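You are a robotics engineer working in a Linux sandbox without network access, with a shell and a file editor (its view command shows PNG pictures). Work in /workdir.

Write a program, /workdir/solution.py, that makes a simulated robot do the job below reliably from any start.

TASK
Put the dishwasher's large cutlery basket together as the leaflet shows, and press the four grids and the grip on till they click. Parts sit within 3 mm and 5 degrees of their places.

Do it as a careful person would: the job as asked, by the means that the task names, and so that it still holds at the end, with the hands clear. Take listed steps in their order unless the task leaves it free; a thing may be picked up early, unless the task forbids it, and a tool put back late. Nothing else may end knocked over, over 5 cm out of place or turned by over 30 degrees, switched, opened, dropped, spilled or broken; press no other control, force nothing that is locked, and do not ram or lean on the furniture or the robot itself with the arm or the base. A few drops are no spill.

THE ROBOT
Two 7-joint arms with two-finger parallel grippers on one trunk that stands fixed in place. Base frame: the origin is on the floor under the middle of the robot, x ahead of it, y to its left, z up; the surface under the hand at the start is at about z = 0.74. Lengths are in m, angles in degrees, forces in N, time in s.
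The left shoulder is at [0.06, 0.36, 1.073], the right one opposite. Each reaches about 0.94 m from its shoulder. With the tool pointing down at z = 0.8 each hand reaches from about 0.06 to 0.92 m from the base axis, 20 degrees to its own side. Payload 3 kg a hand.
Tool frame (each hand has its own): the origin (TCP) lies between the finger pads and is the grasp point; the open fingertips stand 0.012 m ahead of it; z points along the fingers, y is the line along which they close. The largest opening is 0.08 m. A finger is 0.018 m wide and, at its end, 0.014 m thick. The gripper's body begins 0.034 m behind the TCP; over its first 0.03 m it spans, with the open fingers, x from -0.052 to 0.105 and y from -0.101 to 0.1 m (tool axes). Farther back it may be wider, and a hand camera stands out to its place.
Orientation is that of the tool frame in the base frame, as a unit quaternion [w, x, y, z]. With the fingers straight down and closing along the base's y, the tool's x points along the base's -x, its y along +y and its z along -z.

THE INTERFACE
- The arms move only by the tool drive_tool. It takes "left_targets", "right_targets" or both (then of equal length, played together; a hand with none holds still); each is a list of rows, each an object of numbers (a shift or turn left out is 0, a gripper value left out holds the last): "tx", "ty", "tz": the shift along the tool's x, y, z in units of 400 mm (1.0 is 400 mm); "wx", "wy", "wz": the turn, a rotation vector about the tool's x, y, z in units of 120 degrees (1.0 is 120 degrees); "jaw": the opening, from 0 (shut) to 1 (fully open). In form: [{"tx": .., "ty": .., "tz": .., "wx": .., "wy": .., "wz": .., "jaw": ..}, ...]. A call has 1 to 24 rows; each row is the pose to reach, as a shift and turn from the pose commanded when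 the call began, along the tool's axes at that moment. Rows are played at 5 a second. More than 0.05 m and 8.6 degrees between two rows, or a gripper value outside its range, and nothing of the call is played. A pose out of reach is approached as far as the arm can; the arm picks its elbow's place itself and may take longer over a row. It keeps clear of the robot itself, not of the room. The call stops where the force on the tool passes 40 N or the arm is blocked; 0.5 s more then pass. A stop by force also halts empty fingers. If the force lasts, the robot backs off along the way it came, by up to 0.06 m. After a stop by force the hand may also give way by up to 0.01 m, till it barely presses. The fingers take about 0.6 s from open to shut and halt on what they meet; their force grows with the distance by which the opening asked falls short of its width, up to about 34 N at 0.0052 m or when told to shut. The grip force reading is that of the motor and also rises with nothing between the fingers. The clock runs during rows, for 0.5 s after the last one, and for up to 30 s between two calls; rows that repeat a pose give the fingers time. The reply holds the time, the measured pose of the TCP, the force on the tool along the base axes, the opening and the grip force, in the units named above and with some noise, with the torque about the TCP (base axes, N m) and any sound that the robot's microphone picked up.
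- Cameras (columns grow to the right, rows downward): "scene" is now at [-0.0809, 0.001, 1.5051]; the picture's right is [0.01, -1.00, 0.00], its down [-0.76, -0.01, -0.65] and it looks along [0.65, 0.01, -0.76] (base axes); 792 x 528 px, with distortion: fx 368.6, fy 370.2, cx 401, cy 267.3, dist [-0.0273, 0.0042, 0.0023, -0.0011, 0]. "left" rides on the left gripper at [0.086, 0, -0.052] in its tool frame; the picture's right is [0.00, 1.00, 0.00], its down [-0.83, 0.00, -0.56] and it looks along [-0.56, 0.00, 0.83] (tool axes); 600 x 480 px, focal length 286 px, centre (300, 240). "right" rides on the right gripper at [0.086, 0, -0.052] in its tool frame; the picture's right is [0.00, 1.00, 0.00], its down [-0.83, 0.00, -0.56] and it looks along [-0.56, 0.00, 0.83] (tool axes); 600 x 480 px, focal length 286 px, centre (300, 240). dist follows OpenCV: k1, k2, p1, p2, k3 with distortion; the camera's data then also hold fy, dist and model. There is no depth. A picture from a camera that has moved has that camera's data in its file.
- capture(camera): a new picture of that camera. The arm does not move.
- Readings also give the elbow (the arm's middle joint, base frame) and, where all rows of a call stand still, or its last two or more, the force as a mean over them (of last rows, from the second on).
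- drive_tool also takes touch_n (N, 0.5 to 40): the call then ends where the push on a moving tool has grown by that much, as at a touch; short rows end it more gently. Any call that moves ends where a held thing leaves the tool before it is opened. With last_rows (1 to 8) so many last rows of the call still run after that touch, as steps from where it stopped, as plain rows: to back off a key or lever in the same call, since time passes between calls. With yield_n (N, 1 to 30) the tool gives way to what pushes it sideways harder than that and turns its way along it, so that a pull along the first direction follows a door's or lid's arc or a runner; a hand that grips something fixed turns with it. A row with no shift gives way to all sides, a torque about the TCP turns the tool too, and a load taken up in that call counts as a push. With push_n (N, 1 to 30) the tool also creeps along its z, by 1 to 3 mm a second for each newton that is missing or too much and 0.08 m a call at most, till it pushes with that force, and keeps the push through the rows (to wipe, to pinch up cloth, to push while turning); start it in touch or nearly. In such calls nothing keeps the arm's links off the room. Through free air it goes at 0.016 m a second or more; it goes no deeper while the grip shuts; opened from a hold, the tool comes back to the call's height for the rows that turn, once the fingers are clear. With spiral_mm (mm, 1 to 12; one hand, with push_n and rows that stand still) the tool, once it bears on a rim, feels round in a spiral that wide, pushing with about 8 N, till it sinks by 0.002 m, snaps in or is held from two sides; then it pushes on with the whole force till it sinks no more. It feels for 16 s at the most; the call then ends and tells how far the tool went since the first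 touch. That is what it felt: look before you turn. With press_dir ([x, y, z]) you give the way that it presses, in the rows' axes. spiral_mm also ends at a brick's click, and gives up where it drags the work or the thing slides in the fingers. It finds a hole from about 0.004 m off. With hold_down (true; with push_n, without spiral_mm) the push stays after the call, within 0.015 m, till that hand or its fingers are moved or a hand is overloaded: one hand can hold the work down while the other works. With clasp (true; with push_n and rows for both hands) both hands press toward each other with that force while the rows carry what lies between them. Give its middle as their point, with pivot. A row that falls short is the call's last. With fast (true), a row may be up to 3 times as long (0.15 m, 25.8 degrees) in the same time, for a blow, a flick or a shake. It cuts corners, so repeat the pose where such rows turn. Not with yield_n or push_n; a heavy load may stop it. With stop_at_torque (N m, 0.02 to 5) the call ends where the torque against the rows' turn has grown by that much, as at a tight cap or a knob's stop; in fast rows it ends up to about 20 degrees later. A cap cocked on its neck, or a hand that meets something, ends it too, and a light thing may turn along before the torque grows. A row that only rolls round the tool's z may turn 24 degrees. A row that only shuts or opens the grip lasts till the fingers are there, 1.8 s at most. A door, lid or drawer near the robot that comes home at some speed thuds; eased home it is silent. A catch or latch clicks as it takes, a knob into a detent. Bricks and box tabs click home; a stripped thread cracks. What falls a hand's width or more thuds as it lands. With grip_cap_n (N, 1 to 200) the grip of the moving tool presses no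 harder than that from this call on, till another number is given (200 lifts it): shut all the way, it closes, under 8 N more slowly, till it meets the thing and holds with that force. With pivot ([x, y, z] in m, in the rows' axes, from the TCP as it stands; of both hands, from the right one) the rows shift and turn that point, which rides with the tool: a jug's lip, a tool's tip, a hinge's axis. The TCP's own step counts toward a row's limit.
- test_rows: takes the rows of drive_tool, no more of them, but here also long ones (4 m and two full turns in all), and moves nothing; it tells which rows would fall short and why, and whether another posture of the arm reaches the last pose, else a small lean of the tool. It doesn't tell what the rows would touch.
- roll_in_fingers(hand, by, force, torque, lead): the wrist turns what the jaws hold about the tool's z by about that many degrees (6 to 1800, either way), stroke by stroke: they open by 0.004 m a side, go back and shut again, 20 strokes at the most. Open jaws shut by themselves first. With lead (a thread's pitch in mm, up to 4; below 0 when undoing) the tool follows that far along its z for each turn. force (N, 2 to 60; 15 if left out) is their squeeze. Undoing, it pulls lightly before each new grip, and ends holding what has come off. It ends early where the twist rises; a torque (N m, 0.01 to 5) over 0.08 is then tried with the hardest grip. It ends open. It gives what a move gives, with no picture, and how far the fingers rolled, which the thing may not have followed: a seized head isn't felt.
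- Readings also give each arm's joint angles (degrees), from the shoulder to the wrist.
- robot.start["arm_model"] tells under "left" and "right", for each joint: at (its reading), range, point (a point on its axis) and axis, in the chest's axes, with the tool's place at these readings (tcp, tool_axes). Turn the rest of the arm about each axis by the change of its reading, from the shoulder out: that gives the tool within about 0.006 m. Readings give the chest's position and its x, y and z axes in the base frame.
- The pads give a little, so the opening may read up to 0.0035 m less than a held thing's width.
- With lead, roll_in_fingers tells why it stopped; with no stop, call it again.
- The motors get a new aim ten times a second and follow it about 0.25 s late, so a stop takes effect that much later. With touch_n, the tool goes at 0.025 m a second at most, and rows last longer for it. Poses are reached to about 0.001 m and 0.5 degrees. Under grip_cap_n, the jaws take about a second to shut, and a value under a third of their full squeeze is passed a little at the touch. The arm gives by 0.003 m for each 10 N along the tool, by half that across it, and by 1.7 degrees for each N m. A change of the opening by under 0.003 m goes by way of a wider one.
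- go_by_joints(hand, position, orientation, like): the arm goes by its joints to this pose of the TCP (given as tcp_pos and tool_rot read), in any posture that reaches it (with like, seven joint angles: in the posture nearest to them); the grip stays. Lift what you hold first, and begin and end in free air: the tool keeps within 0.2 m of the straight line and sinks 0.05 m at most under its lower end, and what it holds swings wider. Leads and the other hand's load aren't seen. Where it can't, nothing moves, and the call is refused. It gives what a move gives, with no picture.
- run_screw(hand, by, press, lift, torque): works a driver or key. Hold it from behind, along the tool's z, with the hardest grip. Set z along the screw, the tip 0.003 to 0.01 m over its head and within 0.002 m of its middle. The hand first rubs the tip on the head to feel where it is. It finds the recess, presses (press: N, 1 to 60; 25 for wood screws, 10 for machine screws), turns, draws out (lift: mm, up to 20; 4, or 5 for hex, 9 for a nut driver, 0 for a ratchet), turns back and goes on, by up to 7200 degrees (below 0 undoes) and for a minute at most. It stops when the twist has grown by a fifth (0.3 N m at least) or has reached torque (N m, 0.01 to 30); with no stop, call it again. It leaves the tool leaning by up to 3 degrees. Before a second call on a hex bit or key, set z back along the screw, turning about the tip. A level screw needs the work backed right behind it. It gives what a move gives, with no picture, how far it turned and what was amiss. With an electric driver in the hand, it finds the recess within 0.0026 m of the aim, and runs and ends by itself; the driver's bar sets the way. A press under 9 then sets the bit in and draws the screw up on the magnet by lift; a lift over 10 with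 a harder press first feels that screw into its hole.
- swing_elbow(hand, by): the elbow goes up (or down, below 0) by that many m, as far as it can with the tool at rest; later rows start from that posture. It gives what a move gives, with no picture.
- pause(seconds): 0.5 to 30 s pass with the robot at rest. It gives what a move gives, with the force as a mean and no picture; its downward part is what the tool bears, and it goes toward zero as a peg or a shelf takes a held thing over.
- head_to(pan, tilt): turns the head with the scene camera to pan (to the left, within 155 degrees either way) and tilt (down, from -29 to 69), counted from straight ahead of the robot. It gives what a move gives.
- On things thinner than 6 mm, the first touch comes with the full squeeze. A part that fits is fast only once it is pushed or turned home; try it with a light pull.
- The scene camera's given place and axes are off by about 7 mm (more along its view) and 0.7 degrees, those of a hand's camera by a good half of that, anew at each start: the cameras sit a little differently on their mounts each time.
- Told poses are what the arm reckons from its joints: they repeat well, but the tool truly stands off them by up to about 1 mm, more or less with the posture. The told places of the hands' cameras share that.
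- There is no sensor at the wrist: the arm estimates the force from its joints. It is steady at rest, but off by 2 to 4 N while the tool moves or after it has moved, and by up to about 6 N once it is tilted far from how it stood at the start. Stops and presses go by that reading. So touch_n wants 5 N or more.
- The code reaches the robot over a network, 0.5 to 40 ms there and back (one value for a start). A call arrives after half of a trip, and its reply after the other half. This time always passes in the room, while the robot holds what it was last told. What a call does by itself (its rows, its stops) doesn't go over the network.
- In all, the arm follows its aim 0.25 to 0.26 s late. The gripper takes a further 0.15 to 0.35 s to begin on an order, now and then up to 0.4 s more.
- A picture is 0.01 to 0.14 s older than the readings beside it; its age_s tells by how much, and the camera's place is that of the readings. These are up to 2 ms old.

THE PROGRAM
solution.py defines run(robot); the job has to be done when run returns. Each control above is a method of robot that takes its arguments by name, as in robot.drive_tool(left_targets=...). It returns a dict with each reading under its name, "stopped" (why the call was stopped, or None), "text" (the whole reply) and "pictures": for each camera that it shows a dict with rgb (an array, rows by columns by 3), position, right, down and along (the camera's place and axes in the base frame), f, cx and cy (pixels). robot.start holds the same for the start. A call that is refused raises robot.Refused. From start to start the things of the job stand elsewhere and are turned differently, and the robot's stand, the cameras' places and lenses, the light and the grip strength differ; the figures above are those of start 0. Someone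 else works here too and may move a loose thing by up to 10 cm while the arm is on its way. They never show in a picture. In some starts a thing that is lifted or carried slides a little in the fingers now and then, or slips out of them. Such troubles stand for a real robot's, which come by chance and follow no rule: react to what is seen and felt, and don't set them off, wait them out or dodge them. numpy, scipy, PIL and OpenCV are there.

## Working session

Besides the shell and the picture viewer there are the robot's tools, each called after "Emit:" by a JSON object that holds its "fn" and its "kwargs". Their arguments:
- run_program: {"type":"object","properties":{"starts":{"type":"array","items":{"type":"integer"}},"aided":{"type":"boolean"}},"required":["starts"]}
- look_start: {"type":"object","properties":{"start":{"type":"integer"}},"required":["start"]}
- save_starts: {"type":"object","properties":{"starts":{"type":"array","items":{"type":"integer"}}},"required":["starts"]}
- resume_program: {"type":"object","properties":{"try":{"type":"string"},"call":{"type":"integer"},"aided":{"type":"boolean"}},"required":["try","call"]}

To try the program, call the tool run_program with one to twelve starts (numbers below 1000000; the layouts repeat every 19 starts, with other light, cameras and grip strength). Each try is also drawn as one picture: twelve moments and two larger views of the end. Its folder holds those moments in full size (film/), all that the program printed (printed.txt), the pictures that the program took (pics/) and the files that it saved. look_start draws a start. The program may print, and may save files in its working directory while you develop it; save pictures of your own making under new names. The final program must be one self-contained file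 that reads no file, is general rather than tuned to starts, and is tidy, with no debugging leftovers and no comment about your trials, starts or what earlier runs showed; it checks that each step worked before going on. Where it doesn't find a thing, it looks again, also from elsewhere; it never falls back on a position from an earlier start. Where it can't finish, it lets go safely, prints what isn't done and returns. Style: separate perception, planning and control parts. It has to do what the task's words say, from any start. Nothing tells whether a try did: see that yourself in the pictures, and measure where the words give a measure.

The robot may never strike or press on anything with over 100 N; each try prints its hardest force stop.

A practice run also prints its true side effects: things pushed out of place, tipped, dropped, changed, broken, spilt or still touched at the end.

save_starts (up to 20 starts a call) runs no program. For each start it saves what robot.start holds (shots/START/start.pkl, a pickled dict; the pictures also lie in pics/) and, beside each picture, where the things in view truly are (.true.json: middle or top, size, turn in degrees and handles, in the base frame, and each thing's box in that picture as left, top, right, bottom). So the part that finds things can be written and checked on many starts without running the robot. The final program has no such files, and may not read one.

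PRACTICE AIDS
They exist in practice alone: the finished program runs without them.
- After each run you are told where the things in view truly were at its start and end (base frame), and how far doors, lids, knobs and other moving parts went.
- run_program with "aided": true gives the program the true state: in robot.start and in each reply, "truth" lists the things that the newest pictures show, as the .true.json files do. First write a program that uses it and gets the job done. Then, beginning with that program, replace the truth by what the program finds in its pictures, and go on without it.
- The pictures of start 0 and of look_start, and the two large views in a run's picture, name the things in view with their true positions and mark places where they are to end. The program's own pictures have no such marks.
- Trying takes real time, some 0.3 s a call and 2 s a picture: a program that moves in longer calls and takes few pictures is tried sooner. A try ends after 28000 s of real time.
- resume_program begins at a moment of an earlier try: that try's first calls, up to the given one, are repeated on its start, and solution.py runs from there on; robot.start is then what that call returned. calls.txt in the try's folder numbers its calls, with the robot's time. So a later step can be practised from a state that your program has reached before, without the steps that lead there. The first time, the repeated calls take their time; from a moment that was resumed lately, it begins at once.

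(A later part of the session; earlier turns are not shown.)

```bash
cd /workdir/dev; cat p0_head.py p1_shapes.py p3_scene.py
```

```text
"""Put the dishwasher's large cutlery basket together as its leaflet shows.

The handle wall goes in first, then the four dividers, the four grids and the grip. Things are found by fitting
models of their edges to the pictures of the hand cameras. Each part is measured again in the fingers, together with
the basket, and lowered into its seat by touch. A plate is then checked by sight, a grid or the grip by its click.

The file holds, in this order: geometry, the parts' models, perception, planning, control, and the job itself.
"""

import functools
import itertools

import cv2
import numpy as np
from scipy.ndimage import maximum_filter
from scipy.spatial import cKDTree
from scipy.spatial.transform import Rotation

MM = 0.001
DEG = np.pi / 180


# ======================================================================================
# Geometry: poses are 4 x 4 matrices, lengths in m, angles in degrees unless told otherwise
# ======================================================================================

def shift(x=0.0, y=0.0, z=0.0):
    pose = np.eye(4)
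    pose[:3, 3] = x, y, z
    return pose


def turn(axis, degrees):
    pose = np.eye(4)
    pose[:3, :3] = Rotation.from_euler(axis, degrees, degrees=True).as_matrix()
    return pose


def inverse(pose):
    return np.linalg.inv(pose)


def apply(pose, points):
    return np.asarray(points) @ pose[:3, :3].T + pose[:3, 3]


def from_vector(vector):
    """The pose for a shift and a rotation vector (radians)."""
    pose = shift(*vector[:3])
    pose[:3, :3] = Rotation.from_rotvec(vector[3:]).as_matrix()
    return pose


def to_vector(pose):
    return np.r_[pose[:3, 3], Rotation.from_matrix(pose[:3, :3]).as_rotvec()]


def apart(a, b):
    """Distance and angle between two poses."""
    vector = to_vector(inverse(a) @ b)
    return np.linalg.norm(vector[:3]), np.linalg.norm(vector[3:]) / DEG


def raised(pose, height):
    return shift(z=height) @ pose


def yaw_of(pose):
    return np.arctan2(pose[1, 0], pose[0, 0]) / DEG


def lean_of(pose):
    return np.arccos(np.clip(pose[2, 2], -1, 1)) / DEG


def spread(mm, degrees):
    """Standard deviations of a pose, along and about its own axes."""
    return np.r_[np.broadcast_to(mm, 3) * MM, np.broadcast_to(degrees, 3) * DEG]


# ======================================================================================
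# The parts. Sizes in mm; each frame has x along the part and z up
# ======================================================================================

class Shape:
    """A union of boxes, with points sampled along its convex edges."""

    def __init__(self, boxes=(), tone=None, spacing=4.0, plain=(), lowest=-np.inf, top=np.inf):
        """Boxes are (x0, x1, y0, y1, z0, z1); plain ones hide things but give no edge points.

        Edges count from the height `lowest` up, where they stand against the background; from the
        height `top` up they also count where they show by their shading alone.
        """
        self.boxes = np.sort(np.reshape(list(boxes) + list(plain), (-1, 3, 2)), axis=2).transpose(0, 2, 1) * MM
        self.bounds = np.array([self.boxes[:, 0].min(axis=0), self.boxes[:, 1].max(axis=0)])
        self.corners = np.array([corner for box in self.boxes for corner in itertools.product(*box.T)])
        self.tone = tone
        points, tangents, faces = [np.zeros((0, 3))], [np.zeros((0, 3))], [np.zeros((0, 2, 3))]
        for box, axis, i, j in itertools.product(self.boxes[:len(boxes)], range(3), (0, 1), (0, 1)):
            u, v = (axis + 1) % 3, (axis + 2) % 3
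            length = box[1, axis] - box[0, axis]
            count = max(1, round(length / (spacing * MM)))
            line = np.zeros((count, 3))
            line[:, axis] = box[0, axis] + (np.arange(count) + 0.5) * length / count
            line[:, u], line[:, v] = box[i, u], box[j, v]
            first, second, along = np.eye(3)[u] * (2 * i - 1), np.eye(3)[v] * (2 * j - 1), np.eye(3)[axis]
            line = line[line[:, 2] >= lowest * MM]
            for a, b, c in itertools.product((-1, 1), (-1, 1), (-6, 6)):
                if (a, b) != (-1, -1):
                    line = line[self.distance(line + 0.1 * MM * (a * first + b * second + c * along)) > 0]
            points.append(line)
            tangents.append(np.tile(along, (len(line), 1)))
            faces.append(np.tile([first, second], (len(line), 1, 1)))
        self.points, self.tangents, self.faces = map(np.concatenate, (points, tangents, faces))
        self.creases = self.points[:, 2] >= top * MM
        self.outward = self.faces.sum(axis=1)
        self.outward[self.creases & (self.outward[:, 2] > 0), 2] = 0

    def distance(self, points):
        """How far each point is from the shape; 0 inside it."""
        gaps = np.maximum(np.maximum(self.boxes[:, 0] - points[:, None], points[:, None] - self.boxes[:, 1]), 0)
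        return np.sqrt(np.min(np.sum(gaps ** 2, axis=2), axis=1))

    def skin(self, spacing):
        """Points all over the boxes' faces."""
        faces = []
        for low, high in self.boxes:
            ticks = [np.linspace(a, b, int(np.ceil((b - a) / spacing)) + 1) for a, b in zip(low, high)]
            block = np.stack(np.meshgrid(*ticks), axis=-1).reshape(-1, 3)
            faces.append(block[np.any((block == low) | (block == high), axis=1)])
        return np.concatenate(faces)


def bars(low, high, windows, border, bar=3.0):
    """Spans of the frame and the bars of a row of equal windows."""
    first, last = np.broadcast_to(border, 2)
    pitch = (high - low - first - last + bar) / windows
    inner = [low + first + k * pitch for k in range(1, windows)]
    return [(low, low + first)] + [(end - bar, end) for end in inner] + [(high - last, high)]


def lattice(xs, ys, zs):
    """Boxes of a panel with windows, from its bars' spans along each axis (one span: its thickness)."""
    spans = [xs, ys, zs]
    whole = [(each[0][0], each[-1][1]) for each in spans]
    return [sum(whole[:axis] + [span] + whole[axis + 1:], ())
            for axis in range(3) if len(spans[axis]) > 1 for span in spans[axis]]


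def mirrored(boxes):
    """The boxes with their mirror images in x and in y."""
    images = {tuple(np.sort(np.reshape(box, (3, 2)) * [[x], [y], [1]]).ravel())
              for box in boxes for x in (1, -1) for y in (1, -1)}
    return sorted(images)


class Kind:
    """A sort of thing: its detailed shape, a plain hull to search and to steer by, and how it is fitted.

    A picture has to bear out `least` of its edge points for it to count as found. `widths` are what the fingers
    close on, along its y and, where they can, its x, and `tips` is the height on it that they reach down to. `depth`
    is how far it travels from its first touch to its seat.
    """

    def __init__(self, name, shape, hull, least, tips=0.0, widths=(), depth=0.0, clicks=False):
        self.name, self.shape, self.hull, self.least, self.clicks = name, shape, hull, least, clicks
        self.tips, self.widths, self.depth = tips * MM, np.multiply(widths, MM), depth * MM
        self.sure = 0.7 if shape.tone == "orange" else 0.45     # the share of its edges that a picture must bear out
        self.middle = hull.bounds.mean(axis=0)
        self.skin = hull.skin(8 * MM)

    def resting(self, attitude=np.eye(4), height=0.0):
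        """Its pose when it rests in an attitude at a height above the table, with its middle over the origin."""
        pose = attitude @ shift(*-self.middle)
        return raised(pose, TABLE + height - apply(pose, self.shape.corners)[:, 2].min())


def make_basket():
    rows = bars(0, 92, 4, (9, 6.8), 2.6)
    side = lattice(bars(-112, 112, 24, 6.1, 2.6), [(61, 64)], rows)
    end = lattice([(109, 112)], bars(-61, 61, 13, 5.8, 2.6), rows)
    floor = [(-109, 109, -61, 61, 0, 4)]
    ribs = [(31.7, 35, 56, 61, 4, 91.9), (39, 42.3, 56, 61, 4, 91.9), (104, 109, 2.5, 5.8, 4, 91.9)]
    shape = Shape(mirrored(side + end), "dark", 5, floor + mirrored(ribs), lowest=20, top=91)
    return Kind("basket", shape, Shape([(-112, 112, -64, 64, 0, 92)], "dark", 9), 250)


def make_wall():
    panel = lattice(bars(-108.5, 108.5, 23, 6, 2.8), [(-2, 2)], bars(0, 88, 4, 6, 2.8))
    handle = [(24.5, 31.5, -2.4, 2.4, 88, 118), (-31.5, 31.5, -2.4, 2.4, 118, 128)]
    ribs = [(31.7, 35, -7, 7, 0, 87.9), (39, 42.3, -7, 7, 0, 87.9)]
    shape = Shape(panel + mirrored(handle), "dark", 4, mirrored(ribs), top=87)
    hull = Shape([(-108.5, 108.5, -2, 2, 0, 88)] + mirrored(handle), "dark", 8)
    return Kind("handle wall", shape, hull, 180, tips=112, widths=[4], depth=88)


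def make_divider():
    panel = lattice(bars(-29.1, 29.1, 5, 6.2, 3.4), [(-1.55, 1.55)], bars(0, 88, 4, (5.5, 6.2), 3.4))
    hull = Shape([(-29.1, 29.1, -1.5, 1.5, 0, 88)], "white", 5)
    return Kind("divider", Shape(panel, "white", 3, top=0), hull, 90, tips=72, widths=[3], depth=88)


def make_grid(places=((0, 0, 0),), spacing=2.5, underside=False):
    """One grid, or several that lie side by side. The edges of its plate's top count, or those underneath as well."""
    def placed(boxes):
        return [np.repeat(place, 2) + box for place in places for box in boxes]

    plate = lattice(bars(-37, 37, 4, 5, 3.1), bars(-30.5, 30.5, 4, 5, 3.1), [(8, 11)])
    fin = [(-15, 15, -2.5, 2.5, 11, 25)]
    skirts = mirrored([(31.5, 34, -12, 12, 0, 8), (-15.5, 15.5, 25.5, 28, 0, 8)])
    face = places[0][2] + 10.9
    shape = Shape(placed(plate), "orange", spacing, placed(fin + skirts), lowest=face - 3 * underside, top=face)
    hull = Shape(placed([(-37, 37, -30.5, 30.5, 8, 11)]), "orange", 5, placed(fin + [(-32, 32, -26, 26, 0, 8)]))
    return Kind("grid", shape, hull, 60, tips=14, widths=[5, 30], depth=8, clicks=True)


def make_grip():
    block = [(-36.3, 36.3, -7, 7, 0, 16)]
    shape, hull = Shape(block, "orange", 1.5), Shape(block, "orange", 3)
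    return Kind("grip", shape, hull, 50, tips=4.5, widths=[14, 72.6], depth=10, clicks=True)


def make_leaflet():
    """Its board, which leans back; the frame's z runs up along it."""
    board = [(-210, 210, 0, 2, 0, 301)]
    return Kind("leaflet", Shape(board, "white", 8), Shape(board, "white", 15), 40)


BASKET, WALL, DIVIDER, GRID, GRIP, LEAFLET = (
    make() for make in (make_basket, make_wall, make_divider, make_grid, make_grip, make_leaflet))
WHOLE_GRID = make_grid(underside=True)      # for one that lies on its back, or shows only its outline in the shade

TABLE = 0.74
TRAY_FLOOR = 4 * MM
TALLEST = 0.14              # nothing but the leaflet stands higher above the table
LEAFLET_LEAN = turn("x", -30)
# The slotted posts that a plate stands in on its tray, in the plate's frame
POSTS = {WALL: Shape(plain=mirrored([(61, 89, -6, 6, 0, 24)])), DIVIDER: Shape(plain=[(-14, 14, -6, 6, 0, 24)])}
# How a part may come to rest after a fall: flat, propped up by something, leaning against it, or on its back
FALLEN_PLATE = [turn("y", roll) @ turn("x", pitch)
                for pitch, roll in ((90, 0), (75, 0), (90, 15), (60, 0), (75, 15), (75, -15), (40, 0), (20, 0))]
FALLEN = {WALL: FALLEN_PLATE,
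          DIVIDER: FALLEN_PLATE + [turn("x", lean) @ turn("y", 90) for lean in (15, 35, 55)],
          GRID: [turn(axis, roll) for axis in "xy" for roll in (65, 110, 152)],
          GRIP: []}     # it looks the same on each of its sides
# How it may come to rest on the basket's rim or handle, and how high above the table
ON_BASKET = {WALL: [(turn("x", 90), 0.092)],
             DIVIDER: [(turn("x", pitch), 0.092) for pitch in (90, 65)],
             GRID: [(turn("x", roll), 0.086) for roll in (0, 180)],
             GRIP: [(np.eye(4), 0.092), (np.eye(4), 0.122)]}

# The leaflet's steps: each part with its seat in the basket's frame
STEPS = [(WALL, shift(z=4 * MM)),
         *[(DIVIDER, shift(x * 37 * MM, y * 31.5 * MM, 4 * MM) @ turn("z", 90)) for x in (-1, 1) for y in (-1, 1)],
         *[(GRID, shift(x * 73.8 * MM, y * 31.5 * MM, 84 * MM)) for x in (-1, 1) for y in (-1, 1)],
         (GRIP, shift(z=122 * MM))]

# The hand in the tool's frame
CAMERA = shift(0.0866, 0, -0.052) @ turn("y", -34.18) @ turn("z", 90)
PALM = Shape(plain=[(-32, 32, -103, 103, -105, -35), (-52, 60, -30, 30, -120, -55), (60, 108, -22, 22, -90, -32),
                    (-65, 65, -65, 65, -300, -120)])
KNUCKLES = Shape(plain=[(-34, 34, -103, 103, -60, -33)])      # what the hand's own camera sees of the palm
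WIDE = 0.08


@functools.lru_cache(maxsize=None)
def landmarks(steps):
    """What sits on the basket so exactly after some steps that it can be measured by it: the grids, as one thing."""
    places = [seat[:3, 3] / MM for kind, seat in STEPS[:steps] if kind is GRID]
    return [make_grid(places, 4)] if places else []


@functools.lru_cache(maxsize=64)
def fingers(gap):
    """The two fingers in the tool's frame, a little larger than they are."""
    inner = gap / MM / 2 - 1.5
    boxes = [(-11, 11, inner, inner + 18, -14, 13), (-14, 14, inner + 4, inner + 30, -45, -14)]
    return Shape(plain=mirrored(boxes))



# --------------------------------------------------------------------------------------
# The scene: what is known about the things on the table, and how pictures change it
# --------------------------------------------------------------------------------------

CELLS = np.array([(x, y) for x in np.arange(0.35, 1.0, 0.1) for y in np.arange(-0.7, 0.75, 0.1)])
STANDING = spread((4, 4, 1), (0.2, 0.2, 3))
MOUNTING = spread(4, 0.6)
OWN_ARM = spread(0.5, 0.07)
OTHER_ARM = spread(1.5, 0.25)
OFF_MIDDLE = np.array([-1.25, 0, 1.25]) * MM    # where a held part may seem to lie between the pads


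class Thing:
    def __init__(self, kind, pose, tried=()):
        self.kind, self.pose = kind, pose
        self.tried = list(tried)        # the hands and grasps that have been tried on it

    def body(self, sigma=None):
        return Body(self.kind.shape, Estimate(self.pose, sigma))

    @property
    def middle(self):
        return apply(self.pose, self.kind.middle)

    @property
    def fallen(self):
        return self.kind in FALLEN and lean_of(self.pose) > (45 if self.kind.clicks else 8)

    @property
    def on_basket(self):
        return self.middle[2] > TABLE + 0.085

    @property
    def model(self):
        """The kind whose edges are looked for."""
        return WHOLE_GRID if self.kind is GRID and self.fallen else self.kind

    def off_colour(self, picture):
        """Is it not an orange thing, and yet orange in a picture?"""
        orange = is_orange(colours_at(picture, apply(self.pose, self.kind.skin)))
        return not self.kind.clicks and orange.sum() > 0.3 * len(orange)

    def distance(self, point):
        return self.kind.hull.distance(apply(inverse(self.pose), [point]))[0]

    def overlaps(self, other):
        """Is it so near to another thing that it must be a mere likeness of that?"""
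        if self.on_basket and other.kind not in (self.kind, LEAFLET):
            return False
        alike = self.kind.shape.tone == other.kind.shape.tone or other.kind is LEAFLET
        margin = 0.008 if self.kind is other.kind is GRID else 0.025 if alike else 0.002
        return min(self.distance(other.middle), other.distance(self.middle)) < margin


def both_ways(pose):
    return [pose, pose @ turn("z", 180)]


def rolled(grip, degrees):
    """The pose of a grip after a roll about its length."""
    return grip @ shift(*GRIP.middle) @ turn("x", degrees) @ shift(*-GRIP.middle)


def on_a_face(grip):
    """The nearest pose in which a grip lies on one of its long faces."""
    return rolled(grip, (45 - np.arctan2(grip[2, 1], grip[2, 2]) / DEG) % 90 - 45)


def way_up(grip, picture, top):
    """A fallen grip's pose: on its back if its slot shows, else with its top most nearly where that last pointed."""
    *others, on_back = sorted((rolled(grip, roll) for roll in (0, 90, 180, 270)), key=lean_of)
    return on_back if slot_shows(picture, on_back) else max(others, key=lambda pose: pose[:3, 2] @ top)


def least_turned(poses, reference):
    return min(poses, key=lambda pose: apart(pose, reference)[1])


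def levelled(pose):
    return shift(pose[0, 3], pose[1, 3], TABLE) @ turn("z", yaw_of(pose))


def looseness(thing):
    """How far a thing may differ from the way in which it was taken to rest."""
    if thing.kind is BASKET:
        return spread((5, 5, 3), (0.5, 0.5, 3))
    if thing.fallen:
        return spread(5, 6)
    return spread((5, 5, 3), 6 if thing.kind.clicks else (1.5, 1.5, 3))


def depths(picture):
    """The heights above their true ones at which things may seem to stand in a picture."""
    return np.arange(-9, 10, 3) * MM if picture.mount.error is None else (0,)


class Scene:
    def __init__(self):
        self.basket = self.leaflet = None
        self.loose = []         # parts that are still to be fitted
        self.fitted = []        # (kind, seat) of those in the basket
        self.dropped = set()    # the kinds of part that may lie about anyhow
        self.posts = np.zeros((1, 3))       # points on the posts from which plates have been taken

    def known(self, kind):
        return [part for part in self.loose if part.kind is kind]

    def missing(self, kind):
        """How many parts of a kind are neither fitted nor known to be loose."""
        return [each for each, _ in STEPS[len(self.fitted):]].count(kind) - len(self.known(kind))

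    def goals(self, seat):
        return both_ways(self.basket.pose @ seat)

    def contents(self):
        return [Thing(kind, self.basket.pose @ seat) for kind, seat in self.fitted] if self.basket else []

    def things(self, *without):
        everything = [self.basket, self.leaflet, *self.loose, *self.contents()]
        return [thing for thing in everything if thing is not None and thing not in without]

    def screens(self, *without):
        """Bodies that only hide what is behind them."""
        return [thing.body() for thing in self.things(*without)]

    @property
    def landmarks(self):
        return landmarks(len(self.fitted))

    def surroundings(self):
        """Screens for all but the basket and the landmarks on it."""
        return [thing.body() for thing in self.things(self.basket) if thing.kind is not GRID or thing in self.loose]

    def hulls(self, target=None):
        """Plain bodies for the large things that block the view, but for one that holds the target."""
        return [Body(thing.kind.hull, Estimate(thing.pose)) for thing in (self.leaflet, self.basket)
                if thing and (target is None or thing.distance(target) > 0)]

    def cloud(self, *without):
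        """Points all over the things, for the hands to keep away from."""
        return np.concatenate([apply(thing.pose, thing.kind.skin) for thing in self.things(*without)] + [self.posts])

    def take_away(self, part):
        self.loose.remove(part)
        if part.kind in POSTS and not part.fallen:
            self.posts = np.r_[self.posts, apply(part.pose, POSTS[part.kind].skin(6 * MM))]

    def take_stock(self, picture, kind):
        """Note the missing parts of a kind that a picture shows."""
        self.loose += self.detect(picture, kind)[:self.missing(kind)]

    def detect(self, picture, kind):
        """Things of a kind that a picture seems to show and that aren't known yet, the likeliest first."""
        known, screens = self.things(), self.screens()
        guesses = [Thing(kind, pose) for pose in distinct(self._candidates(picture, kind), 4 * MM, 4)]
        bodies = [fitted_from([picture], guess.model, start, looseness(guess), screens) for guess in guesses
                  if not guess.off_colour(picture) and not any(map(guess.overlaps, known))
                  for start in likely_poses(picture, guess.model, guess.pose, screens, 7.5 * MM, 4,
                                            upright_at(guess.pose), depths(picture))[:1]]
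        bodies.sort(key=lambda body: -body.merit)
        found = []
        for body in bodies:
            thing = Thing(kind, body.pose)
            if (body.support > kind.sure and body.count > kind.least and body.merit > 0.3 * bodies[0].merit
                    and not any(map(thing.overlaps, known + found))):
                found.append(thing)
        return found

    def _candidates(self, picture, kind):
        """Rough poses at which a picture may show a kind of thing: as it is laid out, or also as it may land."""
        hulls, floor, dropped = self.hulls(), TRAY_FLOOR / 2, kind in self.dropped
        half_turn, whole_turn = np.arange(0, 180, 5), np.arange(0, 360, 6)
        if kind is LEAFLET:
            cells = [cell for cell in CELLS if cell[0] > 0.7 and abs(cell[1]) < 0.4]
            rest = shift(z=TABLE + floor) @ LEAFLET_LEAN
            return search(picture, kind, rest, cells, np.arange(-114, -65, 3), 0.05, 6, hulls, "white")
        ways = [(np.eye(4), floor, half_turn, 3 if kind in (WALL, BASKET) else 10)]
        if dropped:
            ways += [(attitude, floor, whole_turn, 3) for attitude in FALLEN[kind]]
            ways += [(attitude, height, whole_turn, 3) for attitude, height in ON_BASKET[kind]]
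        distances = np.linalg.norm(np.c_[CELLS, np.full(len(CELLS), TABLE)] - picture.pose[:3, 3], axis=1)
        cells, poses = CELLS[distances < (0.55 if dropped else 0.8)], []
        for attitude, height, yaws, count in ways:
            rest = kind.resting(attitude, height)
            level = apply(rest, kind.middle)[2]
            spots = orange_spots(picture, level) if kind.clicks else busy_cells(picture, cells, level, hulls)
            spots = [spot for spot in spots if height == floor or self.basket.distance((*spot, TABLE)) < 0.04]
            for tone in ["orange"] if kind.clicks else [kind.hull.tone, "busy"]:
                poses += search(picture, kind, rest, spots, yaws, 0.025 if kind.clicks else 0.05, count, hulls, tone)
        return poses

    def confirm(self, part, pictures):
        """Measure a loose part in close pictures, or in the first alone if they disagree. Tells whether it is there."""
        for count in range(len(pictures), 0, -1):
            body = track(pictures[:count], part.model, part.pose, looseness(part), self.screens(part))
            if (body.weakest > 0.5 * part.kind.sure and body.support > part.kind.sure and body.count > 60
                    and not Thing(part.kind, body.pose).off_colour(pictures[0])):
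                part.pose = on_a_face(body.pose) if part.kind is GRIP and GRIP in self.dropped else body.pose
                return True
        return False

    def measure_basket(self, picture, hidden_by=(), anywhere=False):
        """The basket's pose in one picture, near where it was or also anywhere; None if it isn't seen.

        One that has been moved is taken to have kept the order of its ends.
        """
        def fitted_near(pose):
            self.basket = Thing(BASKET, least_turned(both_ways(pose), last.pose) if last else pose)
            return track([picture], BASKET, self.basket.pose, looseness(self.basket),
                         [*self.surroundings(), *hidden_by], heights=depths(picture), riders=self.landmarks)

        last = self.basket
        bodies = [fitted_near(last.pose)] if last else []
        if anywhere and not any(body.support > 0.7 for body in bodies):
            self.basket = None
            roughs = [levelled(pose) for pose in self._candidates(picture, BASKET)
                      if not last or apart(pose, last.pose)[0] < 0.2]
            to_beat = 1.2 * bodies[0].merit if last else 0
            bodies += [body for body in map(fitted_near, distinct(roughs, 0.015, 6))
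                       if body.support > 0.55 and body.count > BASKET.least and body.merit >= to_beat]
        body = max(bodies, key=lambda each: each.merit, default=None)
        if body is None or body.support < 0.5 or body.count < 100:
            self.basket = last
            return None
        self.basket = Thing(BASKET, levelled(body.pose))
        return body.pose

    def measure_leaflet(self, pictures):
        """Place the leaflet, which the hands must not brush, as well as these pictures allow."""
        sigma = spread((8, 8, 3), (0.5, 0.5, 3))
        starts = [self.leaflet] if self.leaflet else self.detect(pictures[0], LEAFLET)[:1]
        for start in starts:
            body = track(pictures, LEAFLET, start.pose, sigma, self.screens(self.leaflet))
            self.leaflet = Thing(LEAFLET, body.pose if body.support > 0.4 else start.pose)

    def calibrate(self, mount, pictures):
        """Find how a hand's camera truly sits, from its pictures of the basket. Tells whether they agree."""
        seen = [self.measure_basket(picture, anywhere=picture is pictures[0]) for picture in pictures]
        usable = [(picture, pose) for picture, pose in zip(pictures, seen) if pose is not None]
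        if len(usable) < 3:
            return False
        for picture, pose in usable:
            picture.shift_view(pose, self.basket.pose)
            picture.sway.sigma = OWN_ARM
        basket, mount.sigma = self.basket.body(spread((10, 10, 0.5), (0.05, 0.05, 5))), MOUNTING
        fit([picture for picture, _ in usable], [basket, *self.surroundings()], (2, 2, 2, 1.5))
        sways = [np.abs(to_vector(picture.sway.pose)) for picture, _ in usable]
        mount.sigma = None
        for picture in pictures:
            picture.sway = Estimate(np.eye(4))
        if basket.weakest < 0.45 or np.any(sways > 4 * OWN_ARM):
            mount.pose, mount.error = mount.prior, None
            return False
        self.basket.pose = levelled(basket.pose)
        return True

    def _align(self, pictures, hidden_by):
        """Fit the basket to the working hand's picture (the first) and to the other's, whose arm errs otherwise."""
        seen = [self.measure_basket(picture, hidden_by, picture is pictures[-1]) for picture in reversed(pictures)]
        if all(pose is None for pose in seen):
            return None
        if len(seen) == 2 and seen[0] is not None:
            if np.any(np.greater(apart(seen[0], self.basket.pose), (0.007, 2.5))):
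                return None
            pictures[1].shift_view(seen[0], self.basket.pose)
        basket = self.basket.body(STANDING)
        for picture in pictures[1:]:
            picture.sway.sigma = OTHER_ARM
        fit(pictures, [basket, *basket.carrying(self.landmarks), *self.surroundings(), *hidden_by])
        for picture in pictures:
            picture.sway.sigma = None
        self.basket.pose = levelled(basket.pose)
        return basket

    def gauge(self, pictures, part, tool):
        """Measure a held part and the basket together, as the working arm sees them.

        Returns the basket's pose; None if it isn't where it was, or the part isn't seen.
        """
        def tracked(swing):
            start = tool @ turn("y", swing) @ inverse(tool) @ part.pose
            return track(pictures, WHOLE_GRID if part.kind is GRID else part.kind, start, in_fingers(tool, start),
                         self.screens(), tool @ turn("x", 90), OFF_MIDDLE)

        basket = self._align(pictures, [part.body()])
        if basket is None:
            return None
        held = tracked(0)
        if held.support < 0.6 and not part.kind.clicks:     # a plate may have swung far round between the pads
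            held = max(held, tracked(35), tracked(-35), key=lambda body: body.merit)
        held.estimate.prior = squeezed(tool, held.pose)
        for picture in pictures[1:]:
            picture.sway.sigma = OTHER_ARM
        fit(pictures, [basket, held, *basket.carrying(self.landmarks), *self.surroundings()], (3, 2, 2, 1.5))
        if min(basket.support, held.support) < 0.4 or min(basket.count, held.count) < 50:
            return None
        part.pose, self.basket.pose = held.pose, levelled(basket.pose)
        return basket.pose

    def offset_from_seat(self, pictures, kind, seat):
        """How a part sits, counted from its seat; None if it isn't seen there."""
        basket = self._align(pictures, [Thing(kind, self.basket.pose @ seat).body()])
        if basket is None:
            return None
        bodies = [fitted_from(pictures, kind, raised(basket.pose @ seat, height), spread((1, 1, 2), 1), self.screens())
                  for height in (0, 0.005, 0.01, 0.016, 0.022, 0.03, 0.04)]
        part = max(bodies, key=lambda body: body.support * (1.1 if body is bodies[0] else 1.0))
        if part.support < 0.4 or part.count < 25:
            return None
        return inverse(basket.pose @ seat) @ part.pose


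def pinched_axis(tool, pose):
    """Which of a part's axes the fingers close along."""
    return np.argmax(np.abs(pose[:3, :3].T @ tool[:3, 1]))


def in_fingers(tool, pose):
    """How far a held part may differ from its last known pose: it shifts and turns between the pads."""
    pinched = np.arange(3) == pinched_axis(tool, pose)
    return spread(np.where(pinched, 1, 3), np.where(pinched, 3, 1))


def squeezed(tool, pose):
    """The nearest pose that the fingers allow a part: square to the pads and midway between them."""
    local = inverse(tool) @ pose
    normal = local[:3, pinched_axis(tool, pose)]
    square = from_vector(np.r_[0, 0, 0, np.cross(normal, (0, np.sign(normal[1]), 0))]) @ local
    square[1, 3] = 0
    return tool @ square
```

```bash
cd /workdir/dev; cat p5_control.py; sed -n 1,60p p2_vision.py | head -5; grep -n "^def \|^class " p2_vision.py p4_planning.py; cat t_d4.py; cat tools.py; ls /workdir /workdir/tries 2>/dev/null | tail -60
```

```text
# ======================================================================================
# Control: one arm with its gripper and its camera
# ======================================================================================

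REST_JOINTS = [-27, -35, 0, 150, 0, 64, -12]


class Trouble(Exception):
    """Something went wrong that a fresh look and another try may mend."""


class Lost(Trouble):
    """A part has gone astray; `part` tells where it last was."""

    def __init__(self, message, part):
        super().__init__(message)
        self.part = part


class Stuck(Trouble):
    """Trying again is of no use."""


class Hand:
    def __init__(self, robot, side):
        self.robot, self.side = robot, side
        self.mount = Estimate(np.eye(4))
        self.load = self.hold = None    # the kind of part in the fingers, and the tool's pose in that part's frame
        self.width = 0.0                # of what the fingers hold
        self.clicked = False
        self.read(robot.start)

    def read(self, reply):
        """Take in the readings after a move, and tell if the load has gone."""
        self.pose = shift(*reply[f"{self.side}_tcp_pos"])
        self.pose[:3, :3] = Rotation.from_quat(np.roll(reply[f"{self.side}_tool_rot"], -1)).as_matrix()
        self.gap = reply[f"{self.side}_finger_gap"]
        self.elbow = np.array(reply[f"{self.side}_elbow"])
        self.twisted = abs(reply[f"{self.side}_joint angles"][2]) > 35
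        self.stopped = reply["stopped"]
        self.clicked |= "snap" in reply["text"]
        if self.load and (self.gap < 0.4 * self.width or "left the tool" in (self.stopped or "")):
            part, self.load = self.part, None
            raise Lost(f"the {part.kind.name} slipped out of the {self.side} hand", part)

    @property
    def part(self):
        return Thing(self.load, self.pose @ inverse(self.hold))

    @property
    def holds_by_face(self):
        return lean_of(self.hold @ DOWN) > 60

    @property
    def hang(self):
        """How far the load reaches below the tool."""
        return self.pose[2, 3] - apply(self.part.pose, self.load.hull.corners)[:, 2].min() if self.load else 0.0

    def balls(self, *poses):
        """The room that the arm takes up now, and at some poses nearby."""
        return np.concatenate([arm_balls(self.side, pose, self.elbow) for pose in (self.pose, *poses)])

    def rows(self, poses, gap=None):
        steps = np.array([to_vector(inverse(self.pose) @ pose) for pose in poses])
        for last, step in zip(steps[:, 3:], steps[1:, 3:]):
            if np.linalg.norm(step - last) > np.pi:       # past half a circle, keep turning the same way round
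                step *= 1 - 2 * np.pi / np.linalg.norm(step)
        rows = [dict(zip(("tx", "ty", "tz", "wx", "wy", "wz"), step.tolist())) for step in steps / spread(400, 120)]
        if gap is not None:
            rows[0]["jaw"] = gap / WIDE
        return {f"{self.side}_targets": rows}

    def can_follow(self, poses):
        """Ask the robot whether the arm gets through some poses."""
        try:
            return "fall short" not in self.robot.test_rows(**self.rows(poses[::-1 - len(poses) // 24][::-1]))["text"]
        except self.robot.Refused:
            return False

    def drive(self, poses, gap=None, **options):
        """Play poses as rows. Tells whether they were played to their end."""
        for first in range(0, len(poses), 24):
            batch = poses[first:first + 24]
            try:
                self.read(self.robot.drive_tool(**self.rows(batch, gap), **options))
            except self.robot.Refused as refusal:
                raise Trouble(f"the {self.side} arm refused a move: {refusal}") from None
            if self.stopped or np.any(np.greater(apart(batch[-1], self.pose), (0.012, 3))):
                return False
        return True

    def follow(self, poses, gap=None):
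        """Go along poses through free air, and come to rest at the last."""
        if not self.drive([*poses, poses[-1]], gap):
            raise Trouble(f"the {self.side} hand didn't get through: {self.stopped or 'it fell short'}")

    def unwind(self, goal):
        """Go to a pose by the joints, which gets the arm out of an awkward posture. Tells whether it went."""
        turned = np.roll(Rotation.from_matrix(goal[:3, :3]).as_quat(), 1)
        try:
            self.read(self.robot.go_by_joints(hand=self.side, position=goal[:3, 3].tolist(),
                                              orientation=turned.tolist(), like=REST_JOINTS))
        except self.robot.Refused:
            return False
        return True

    def move(self, goal, gap=None):
        """Go straight to a pose nearby."""
        self.follow(between(self.side, self.pose, goal), gap)

    def rise(self, height):
        self.move(raised(self.pose, height))

    def lower(self, goal, start, end, step, force=8.0, gap=None):
        """Come straight down on a goal between two heights above it, till a touch. Returns the height reached."""
        heights = np.linspace(start, end, 1 + int(np.ceil(abs(start - end) / step)))
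        poses = between(self.side, self.pose, raised(goal, start)) + [raised(goal, height) for height in heights[1:]]
        if not self.drive(poses, gap, touch_n=force) and not self.stopped:
            raise Trouble(f"the {self.side} hand fell short")
        return self.height_over(goal)

    def height_over(self, goal):
        return self.pose[2, 3] - goal[2, 3]

    def grip(self, gap):
        self.drive([self.pose], gap)

    def take(self, part, grasp):
        """Close the fingers on a part. Tells whether they met its width; if not, they open again."""
        if self.stopped:
            self.rise(1.2 * MM)     # fingertips that bear on something would jam
        hold = inverse(part.pose) @ self.pose @ inverse(grasp.approach) @ grasp.hold
        self.grip(0)
        if max(grasp.width - 3 * MM, 0.4 * grasp.width) < self.gap < grasp.width + 2 * MM:
            self.load, self.hold, self.width, self.clicked = part.kind, hold, grasp.width, False
        else:
            self.grip(max(grasp.opening, min(self.gap + 0.016, WIDE)))
        return self.load is not None

    def release(self):
        self.load = None
        self.grip(min(self.gap + 0.016, WIDE))

    def picture(self, other):
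        """A picture in which this hand's fingers and the other hand hide what is behind them."""
        data = self.robot.capture(camera=self.side)["pictures"][self.side]
        blinds = [(fingers(self.gap), self.pose), (KNUCKLES, self.pose),
                  (fingers(other.gap), other.pose), (PALM, other.pose)]
        return Picture(data, self.mount, [Body(shape, Estimate(pose)) for shape, pose in blinds])

# ======================================================================================
# Perception: fitting the models' edges to pictures
# ======================================================================================

p2_vision.py:11:class Estimate:
p2_vision.py:20:class Body:
p2_vision.py:42:class Picture:
p2_vision.py:98:def sample(image, pixels, method=cv2.INTER_CUBIC):
p2_vision.py:104:def contrasts(picture, tone, pixels, normals, width):
p2_vision.py:112:def ray_hits(body, eye, points):
p2_vision.py:135:class Outline:
p2_vision.py:246:def fit(pictures, bodies, reaches=(2, 2, 2, 1.5, 1.5)):
p2_vision.py:296:def outline_scores(picture, shape, pose, shifts, step, others, tone):
p2_vision.py:316:def scan(picture, shape, pose, frame, radius, step, turns, others=(), tone=None, heights=(0,)):
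p2_vision.py:329:def upright_at(pose):
p2_vision.py:334:def likely_poses(picture, kind, pose, others, radius, angle, frame, heights):
p2_vision.py:342:def fitted_from(pictures, kind, pose, sigma, others, riders=()):
p2_vision.py:348:def distinct(poses, distance, angle):
p2_vision.py:357:def track(pictures, kind, pose, sigma, others, frame=None, heights=(0,), riders=()):
p2_vision.py:375:def screened(camera, points, hulls):
p2_vision.py:381:def search(picture, kind, rest, centres, yaws, radius, count, hulls, tone):
p2_vision.py:399:def busy_cells(picture, cells, height, hulls):
p2_vision.py:413:def is_orange(colours):
p2_vision.py:417:def colours_at(picture, points):
p2_vision.py:423:def orange_spots(picture, height):
p2_vision.py:436:def slot_shows(picture, pose):
p4_planning.py:14:def tool_pose(place, yaw=0.0, pitch=0.0):
p4_planning.py:19:def rest_pose(side, loaded=False):
p4_planning.py:25:def shoulder(side):
p4_planning.py:29:def bearing(side, point):
p4_planning.py:34:def wrist(side, tool):
p4_planning.py:41:def heading(side, tool):
p4_planning.py:49:def slack(side, tool):
p4_planning.py:57:def arm_balls(side, tool, elbow=None):
p4_planning.py:71:def arm_gap(side, tools, balls):
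p4_planning.py:77:def opposite(side):
p4_planning.py:81:def clearance(cloud, tool, fingers_shape=None, rims=0.015):
p4_planning.py:90:def between(side, start, goal, step=0.035):
p4_planning.py:101:def routes(side, start, goal, cloud, gap, hang):
p4_planning.py:134:def view_of(target, distance, yaw, pitch):
p4_planning.py:140:def viewpoints(side, target, distance, yaws, pitch, scene, balls=None):
p4_planning.py:158:def places_to_look(place, basket):
p4_planning.py:167:class Grasp:
p4_planning.py:183:def top_grasps(kind):
p4_planning.py:202:def face_grasps(kind):
p4_planning.py:210:def attitude_of(part):
p4_planning.py:217:def lying_grasps(part):
p4_planning.py:226:def meeting_poses(giver):
p4_planning.py:231:def strain(side, tool, height, cloud, fingers_shape=None):
p4_planning.py:246:def plan_setting(side, kind, hold, goals, cloud):
p4_planning.py:260:def plan_transfer(part, goals, cloud, sides=SIDES, grasps=None):
p4_planning.py:275:def free_places(cloud):
p4_planning.py:283:def plan_relay(part, goals, cloud):
p4_planning.py:293:def plan_righting(part, cloud):
p4_planning.py:315:def plan_handover(plate, goals, cloud):
p4_planning.py:326:def plan_drag(part, cloud):
p4_planning.py:359:def plan_shove(part, scene):
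exec(open('/workdir/dev/offl.py').read())
VERB[0]=False
def d(t): return '%s %s yaw %.0f lean %.0f'%(t.kind.name,np.round(t.middle*1000),yaw_of(t.pose),lean_of(t.pose))
for n in (153,158,161,164,170):
    _,S,p,k=snap('040_start8/s%03d'%n)
    if n==153: print([ (o['name'],o['centre'],o.get('tilt')) for o in load('/workdir/runs/040_start8/truth153.pkl') if 'gri' in o['name']], [d(x) for x in S.loose])
    t=time.time(); r=S.detect(p,k); print(n,'%.0fs'%(time.time()-t),[d(x) for x in r],flush=True)
    S.loose=[x for x in S.loose if x.kind is not GRIP]
    r=S.detect(p,k); print('   no grip',[d(x) for x in r],flush=True)
import pickle,glob,sys,os,time
_d=os.path.dirname(os.path.abspath(__file__))
for _f in sorted(glob.glob(_d+'/p[0-9]_*.py')): exec(compile(open(_f).read(),_f,'exec'))
np.set_printoptions(precision=2,suppress=True,linewidth=170)
def load(f): return pickle.load(open(f,'rb'))
def vec(T): return to_vector(T)/spread(1,1)
def overlay(outlines,pic,sc=3,gam=0.6,crop=True,pad=15):
    im=(255*(pic.rgb[...,::-1]/255.)**gam).astype(np.uint8)
    im=cv2.resize(im,None,fx=sc,fy=sc,interpolation=cv2.INTER_CUBIC); allp=[]
    for o in outlines:
        if o.picture is not pic: continue
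        o.locate(); m=o.left_over if hasattr(o,'left_over') else np.zeros(len(o.index)); w=getattr(o,'weights',np.ones(len(m)))
        for p,mm,ww in zip(o.pixels[o.room>0],m[o.room>0],w[o.room>0]):
            c=(0,255,0) if abs(mm)<0.6 and ww>0.2 else ((0,0,255) if ww>0.2 else (255,128,0))
            q=((p+0.5)*sc-0.5)*16
            cv2.circle(im,(int(q[0]),int(q[1])),16,c,-1,cv2.LINE_AA,4)
        allp.append(o.pixels)
    if crop and allp and len(np.concatenate(allp)):
        a=np.concatenate(allp); lo=np.maximum((a.min(0)-pad)*sc,0).astype(int); hi=((a.max(0)+pad)*sc).astype(int)
        im=im[lo[1]:hi[1],lo[0]:hi[0]]
    return np.ascontiguousarray(im[::-1,::-1])
def tile(ims,cols,out=None):
    rows=[]
    for i in range(0,len(ims),cols):
        r=ims[i:i+cols]; h=max(a.shape[0] for a in r)
        rows.append(np.hstack([np.pad(a,((0,h-a.shape[0]),(0,4),(0,0))) for a in r]))
    w=max(a.shape[1] for a in rows)
    m=np.vstack([np.pad(a,((0,4),(0,w-a.shape[1]),(0,0))) for a in rows])
    if out: cv2.imwrite('/workdir/pics/'+out+'.png',m)
    return m
def rect(pic,T,u,v,w,ur,vr,ppm=8,gam=0.6,tick=10):
    """rectify onto the plane: axis u horizontally, v vertically (up), third coordinate w (mm)"""
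    U=np.arange(ur[0],ur[1],1/ppm);V=np.arange(vr[1],vr[0],-1/ppm)
    P=np.full((len(V),len(U),3),float(w));P[...,u]=U[None];P[...,v]=V[:,None]
    px=pic.project(apply(T,P.reshape(-1,3)*MM))[0].reshape(len(V),len(U),2)
    raw=sample(pic.rgb.astype(np.float32),px).clip(0,255)
    im=np.ascontiguousarray((255*(raw[...,::-1]/255.)**gam).astype(np.uint8))
    for a in range(int(np.ceil(ur[0])),int(ur[1])+1):
        x=int(round((a-ur[0])*ppm)); cv2.line(im,(x,0),(x,12 if a%5==0 else 5),(0,255,255),1)
        if a%tick==0: cv2.putText(im,str(a),(x-8,24),0,0.4,(0,255,255),1)
    for a in range(int(np.ceil(vr[0])),int(vr[1])+1):
        y=int(round((vr[1]-a)*ppm)); cv2.line(im,(0,y),(12 if a%5==0 else 5,y),(0,255,255),1)
        if a%tick==0: cv2.putText(im,str(a),(14,y+4),0,0.4,(0,255,255),1)
    return im
def edges_along(pic,T,a,b,avg,n=9,thr=3,tone='white'):
    """edges met on the segment a..b (mm), averaged over +-avg"""
    a,b,avg=map(lambda q:np.array(q,float),(a,b,avg)); L=np.linalg.norm(b-a); s=np.arange(0,L,0.05)
    P=a+s[None,:,None]*(b-a)/L+np.linspace(-1,1,n)[:,None,None]*avg
    px=pic.project(apply(T,P.reshape(-1,3)*MM))[0].reshape(n,len(s),2)
    from scipy.ndimage import gaussian_filter1d
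    from scipy.signal import find_peaks
    pr=sample(pic.layer(tone),px).mean(0)[:,None]; g=gaussian_filter1d(pr,4,axis=0,order=1)*20
    m=np.sqrt((g**2).mean(1)); k=int(np.argmax(abs(b-a)))
    return ' '.join('%.2f%s'%(a[k]+s[i]*(b-a)[k]/L,'+' if g[i].sum()>0 else '-') for i in find_peaks(m,height=thr,prominence=thr/2)[0])

def tune(make,par,steps,pics,bodies,others=(),rounds=2):
    def loss(par):
        S=make(**par); bs=[Body(S,b.pose,b.sigma) for b in bodies]
        outs=fit(pics,bs+list(others),(2,1.5))
        r=np.concatenate([o.left_over[o.weights>0.2] for o in outs])
        return np.mean(r**2/(r**2+0.3**2)),bs
    best,bs=loss(par); print('start',round(best,4))
    for r in range(rounds):
        for k in steps:
            for sg in (1,-1):
                while True:
                    q=dict(par); q[k]=round(q[k]+sg*steps[k],3); l,b2=loss(q)
                    if l<best-1e-4: best,par,bodies=l,q,b2
                    else: break
        print(round(best,4),par)
    return par
def rundir(i): return '/workdir/runs/%s_start%d/'%('010' if i<12 else '011',i)
def survey_pic(i,n):
    d=load(rundir(i)+n+'.pkl'); p=Picture(d['pic'],Estimate(np.eye(4)),[Body(fingers(.08),Estimate(d['pose']))]); p.truth=d['truth']; return p
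def truths(i):
    out={}
    for n in ('r0','l0','l1','r1'):
        for o in load(rundir(i)+n+'.pkl')['truth']:
            if 'yaw' in o: out[o['name'],tuple(o['centre'])]=o
    return list(out.values())
NAMES={'basket':'large','handle wall':'handle wall','divider':'small','grid':'spoon','grip':'handle grip','leaflet':'cutlery basket leaf'}
def tpose(o):
    if o['name'].startswith('cutlery basket leaf'): return shift(*o['centre'][:2],.744)@turn('z',o['yaw'])@shift(0,-.097)@LEAFLET_LEAN
    return shift(o['centre'][0],o['centre'][1],o['centre'][2]-o['size'][2]/2)@turn('z',o['yaw'])
def true_poses(T,kind): return [tpose(o) for o in T if o['name'].startswith(NAMES[kind.name])]
def bgr(p,g=.7): return np.ascontiguousarray((255*(p.rgb[::-1,::-1,::-1]/255.)**g).astype(np.uint8))
def snap(path):
    """load a snapshot made by dev.py"""
    path=path if path.startswith('/') else glob.glob('/workdir/runs/'+path+'*')[0]
    d=os.path.dirname(path); seen={}
    def un(o):
        if not isinstance(o,tuple): return o
        t,v=o
        if t=='G': return eval(v)
        if t=='rgb': return np.ascontiguousarray(cv2.imread(d+'/c'+v+'.png')[...,::-1])
        if t=='set': return {un(x) for x in v}
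        if t=='list': return [un(x) for x in v]
        if t=='dict': return {k:un(x) for k,x in v.items()}
        if v.get('_id') in seen: return seen[v['_id']]
        x=object.__new__(globals()[t])
        if '_id' in v: seen[v['_id']]=x
        x.__dict__.update({k:un(y) for k,y in v.items()})
        if t=='Picture': x._layers={}
        if t=='Scene' and not hasattr(x,'dropped'): x.dropped=set()
        if t=='Scene' and not hasattr(x,'posts'): x.posts=np.zeros((1,3))
        if t=='Thing': x.tried=[]
        return x
    return un(load(path))
def show(pics,bodies,out,sc=2,cols=2,crop=True):
    outs=[]
    for p in pics:
        for b in bodies:
            if getattr(b,'show',True):
                o=Outline(p,b,bodies); o.match(1.5); o.left_over=o.misses(); outs.append(o)
    tile([overlay(outs,p,sc,crop=crop) for p in pics],cols,out)
def regauge(f,sc=4,pad=25,what='part'):
    _,S,pics,part,tool=snap(f); p0=part.pose; b=S.gauge(pics,part,tool)
    hb=part.body(); bb=S.basket.body(); sc_=S.screens(S.basket); outs=[]
    for p in pics:
        for body in ([hb] if what=='part' else [bb]):
            o=Outline(p,body,[hb,bb,*sc_]); o.match(1.5); o.left_over=o.misses(); outs.append(o)
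    return [overlay(outs,p,sc,pad=pad) for p in pics],S,part,tool,b
/workdir:
dev
pics
runs
shots
solution.py
start0
truths.txt
```

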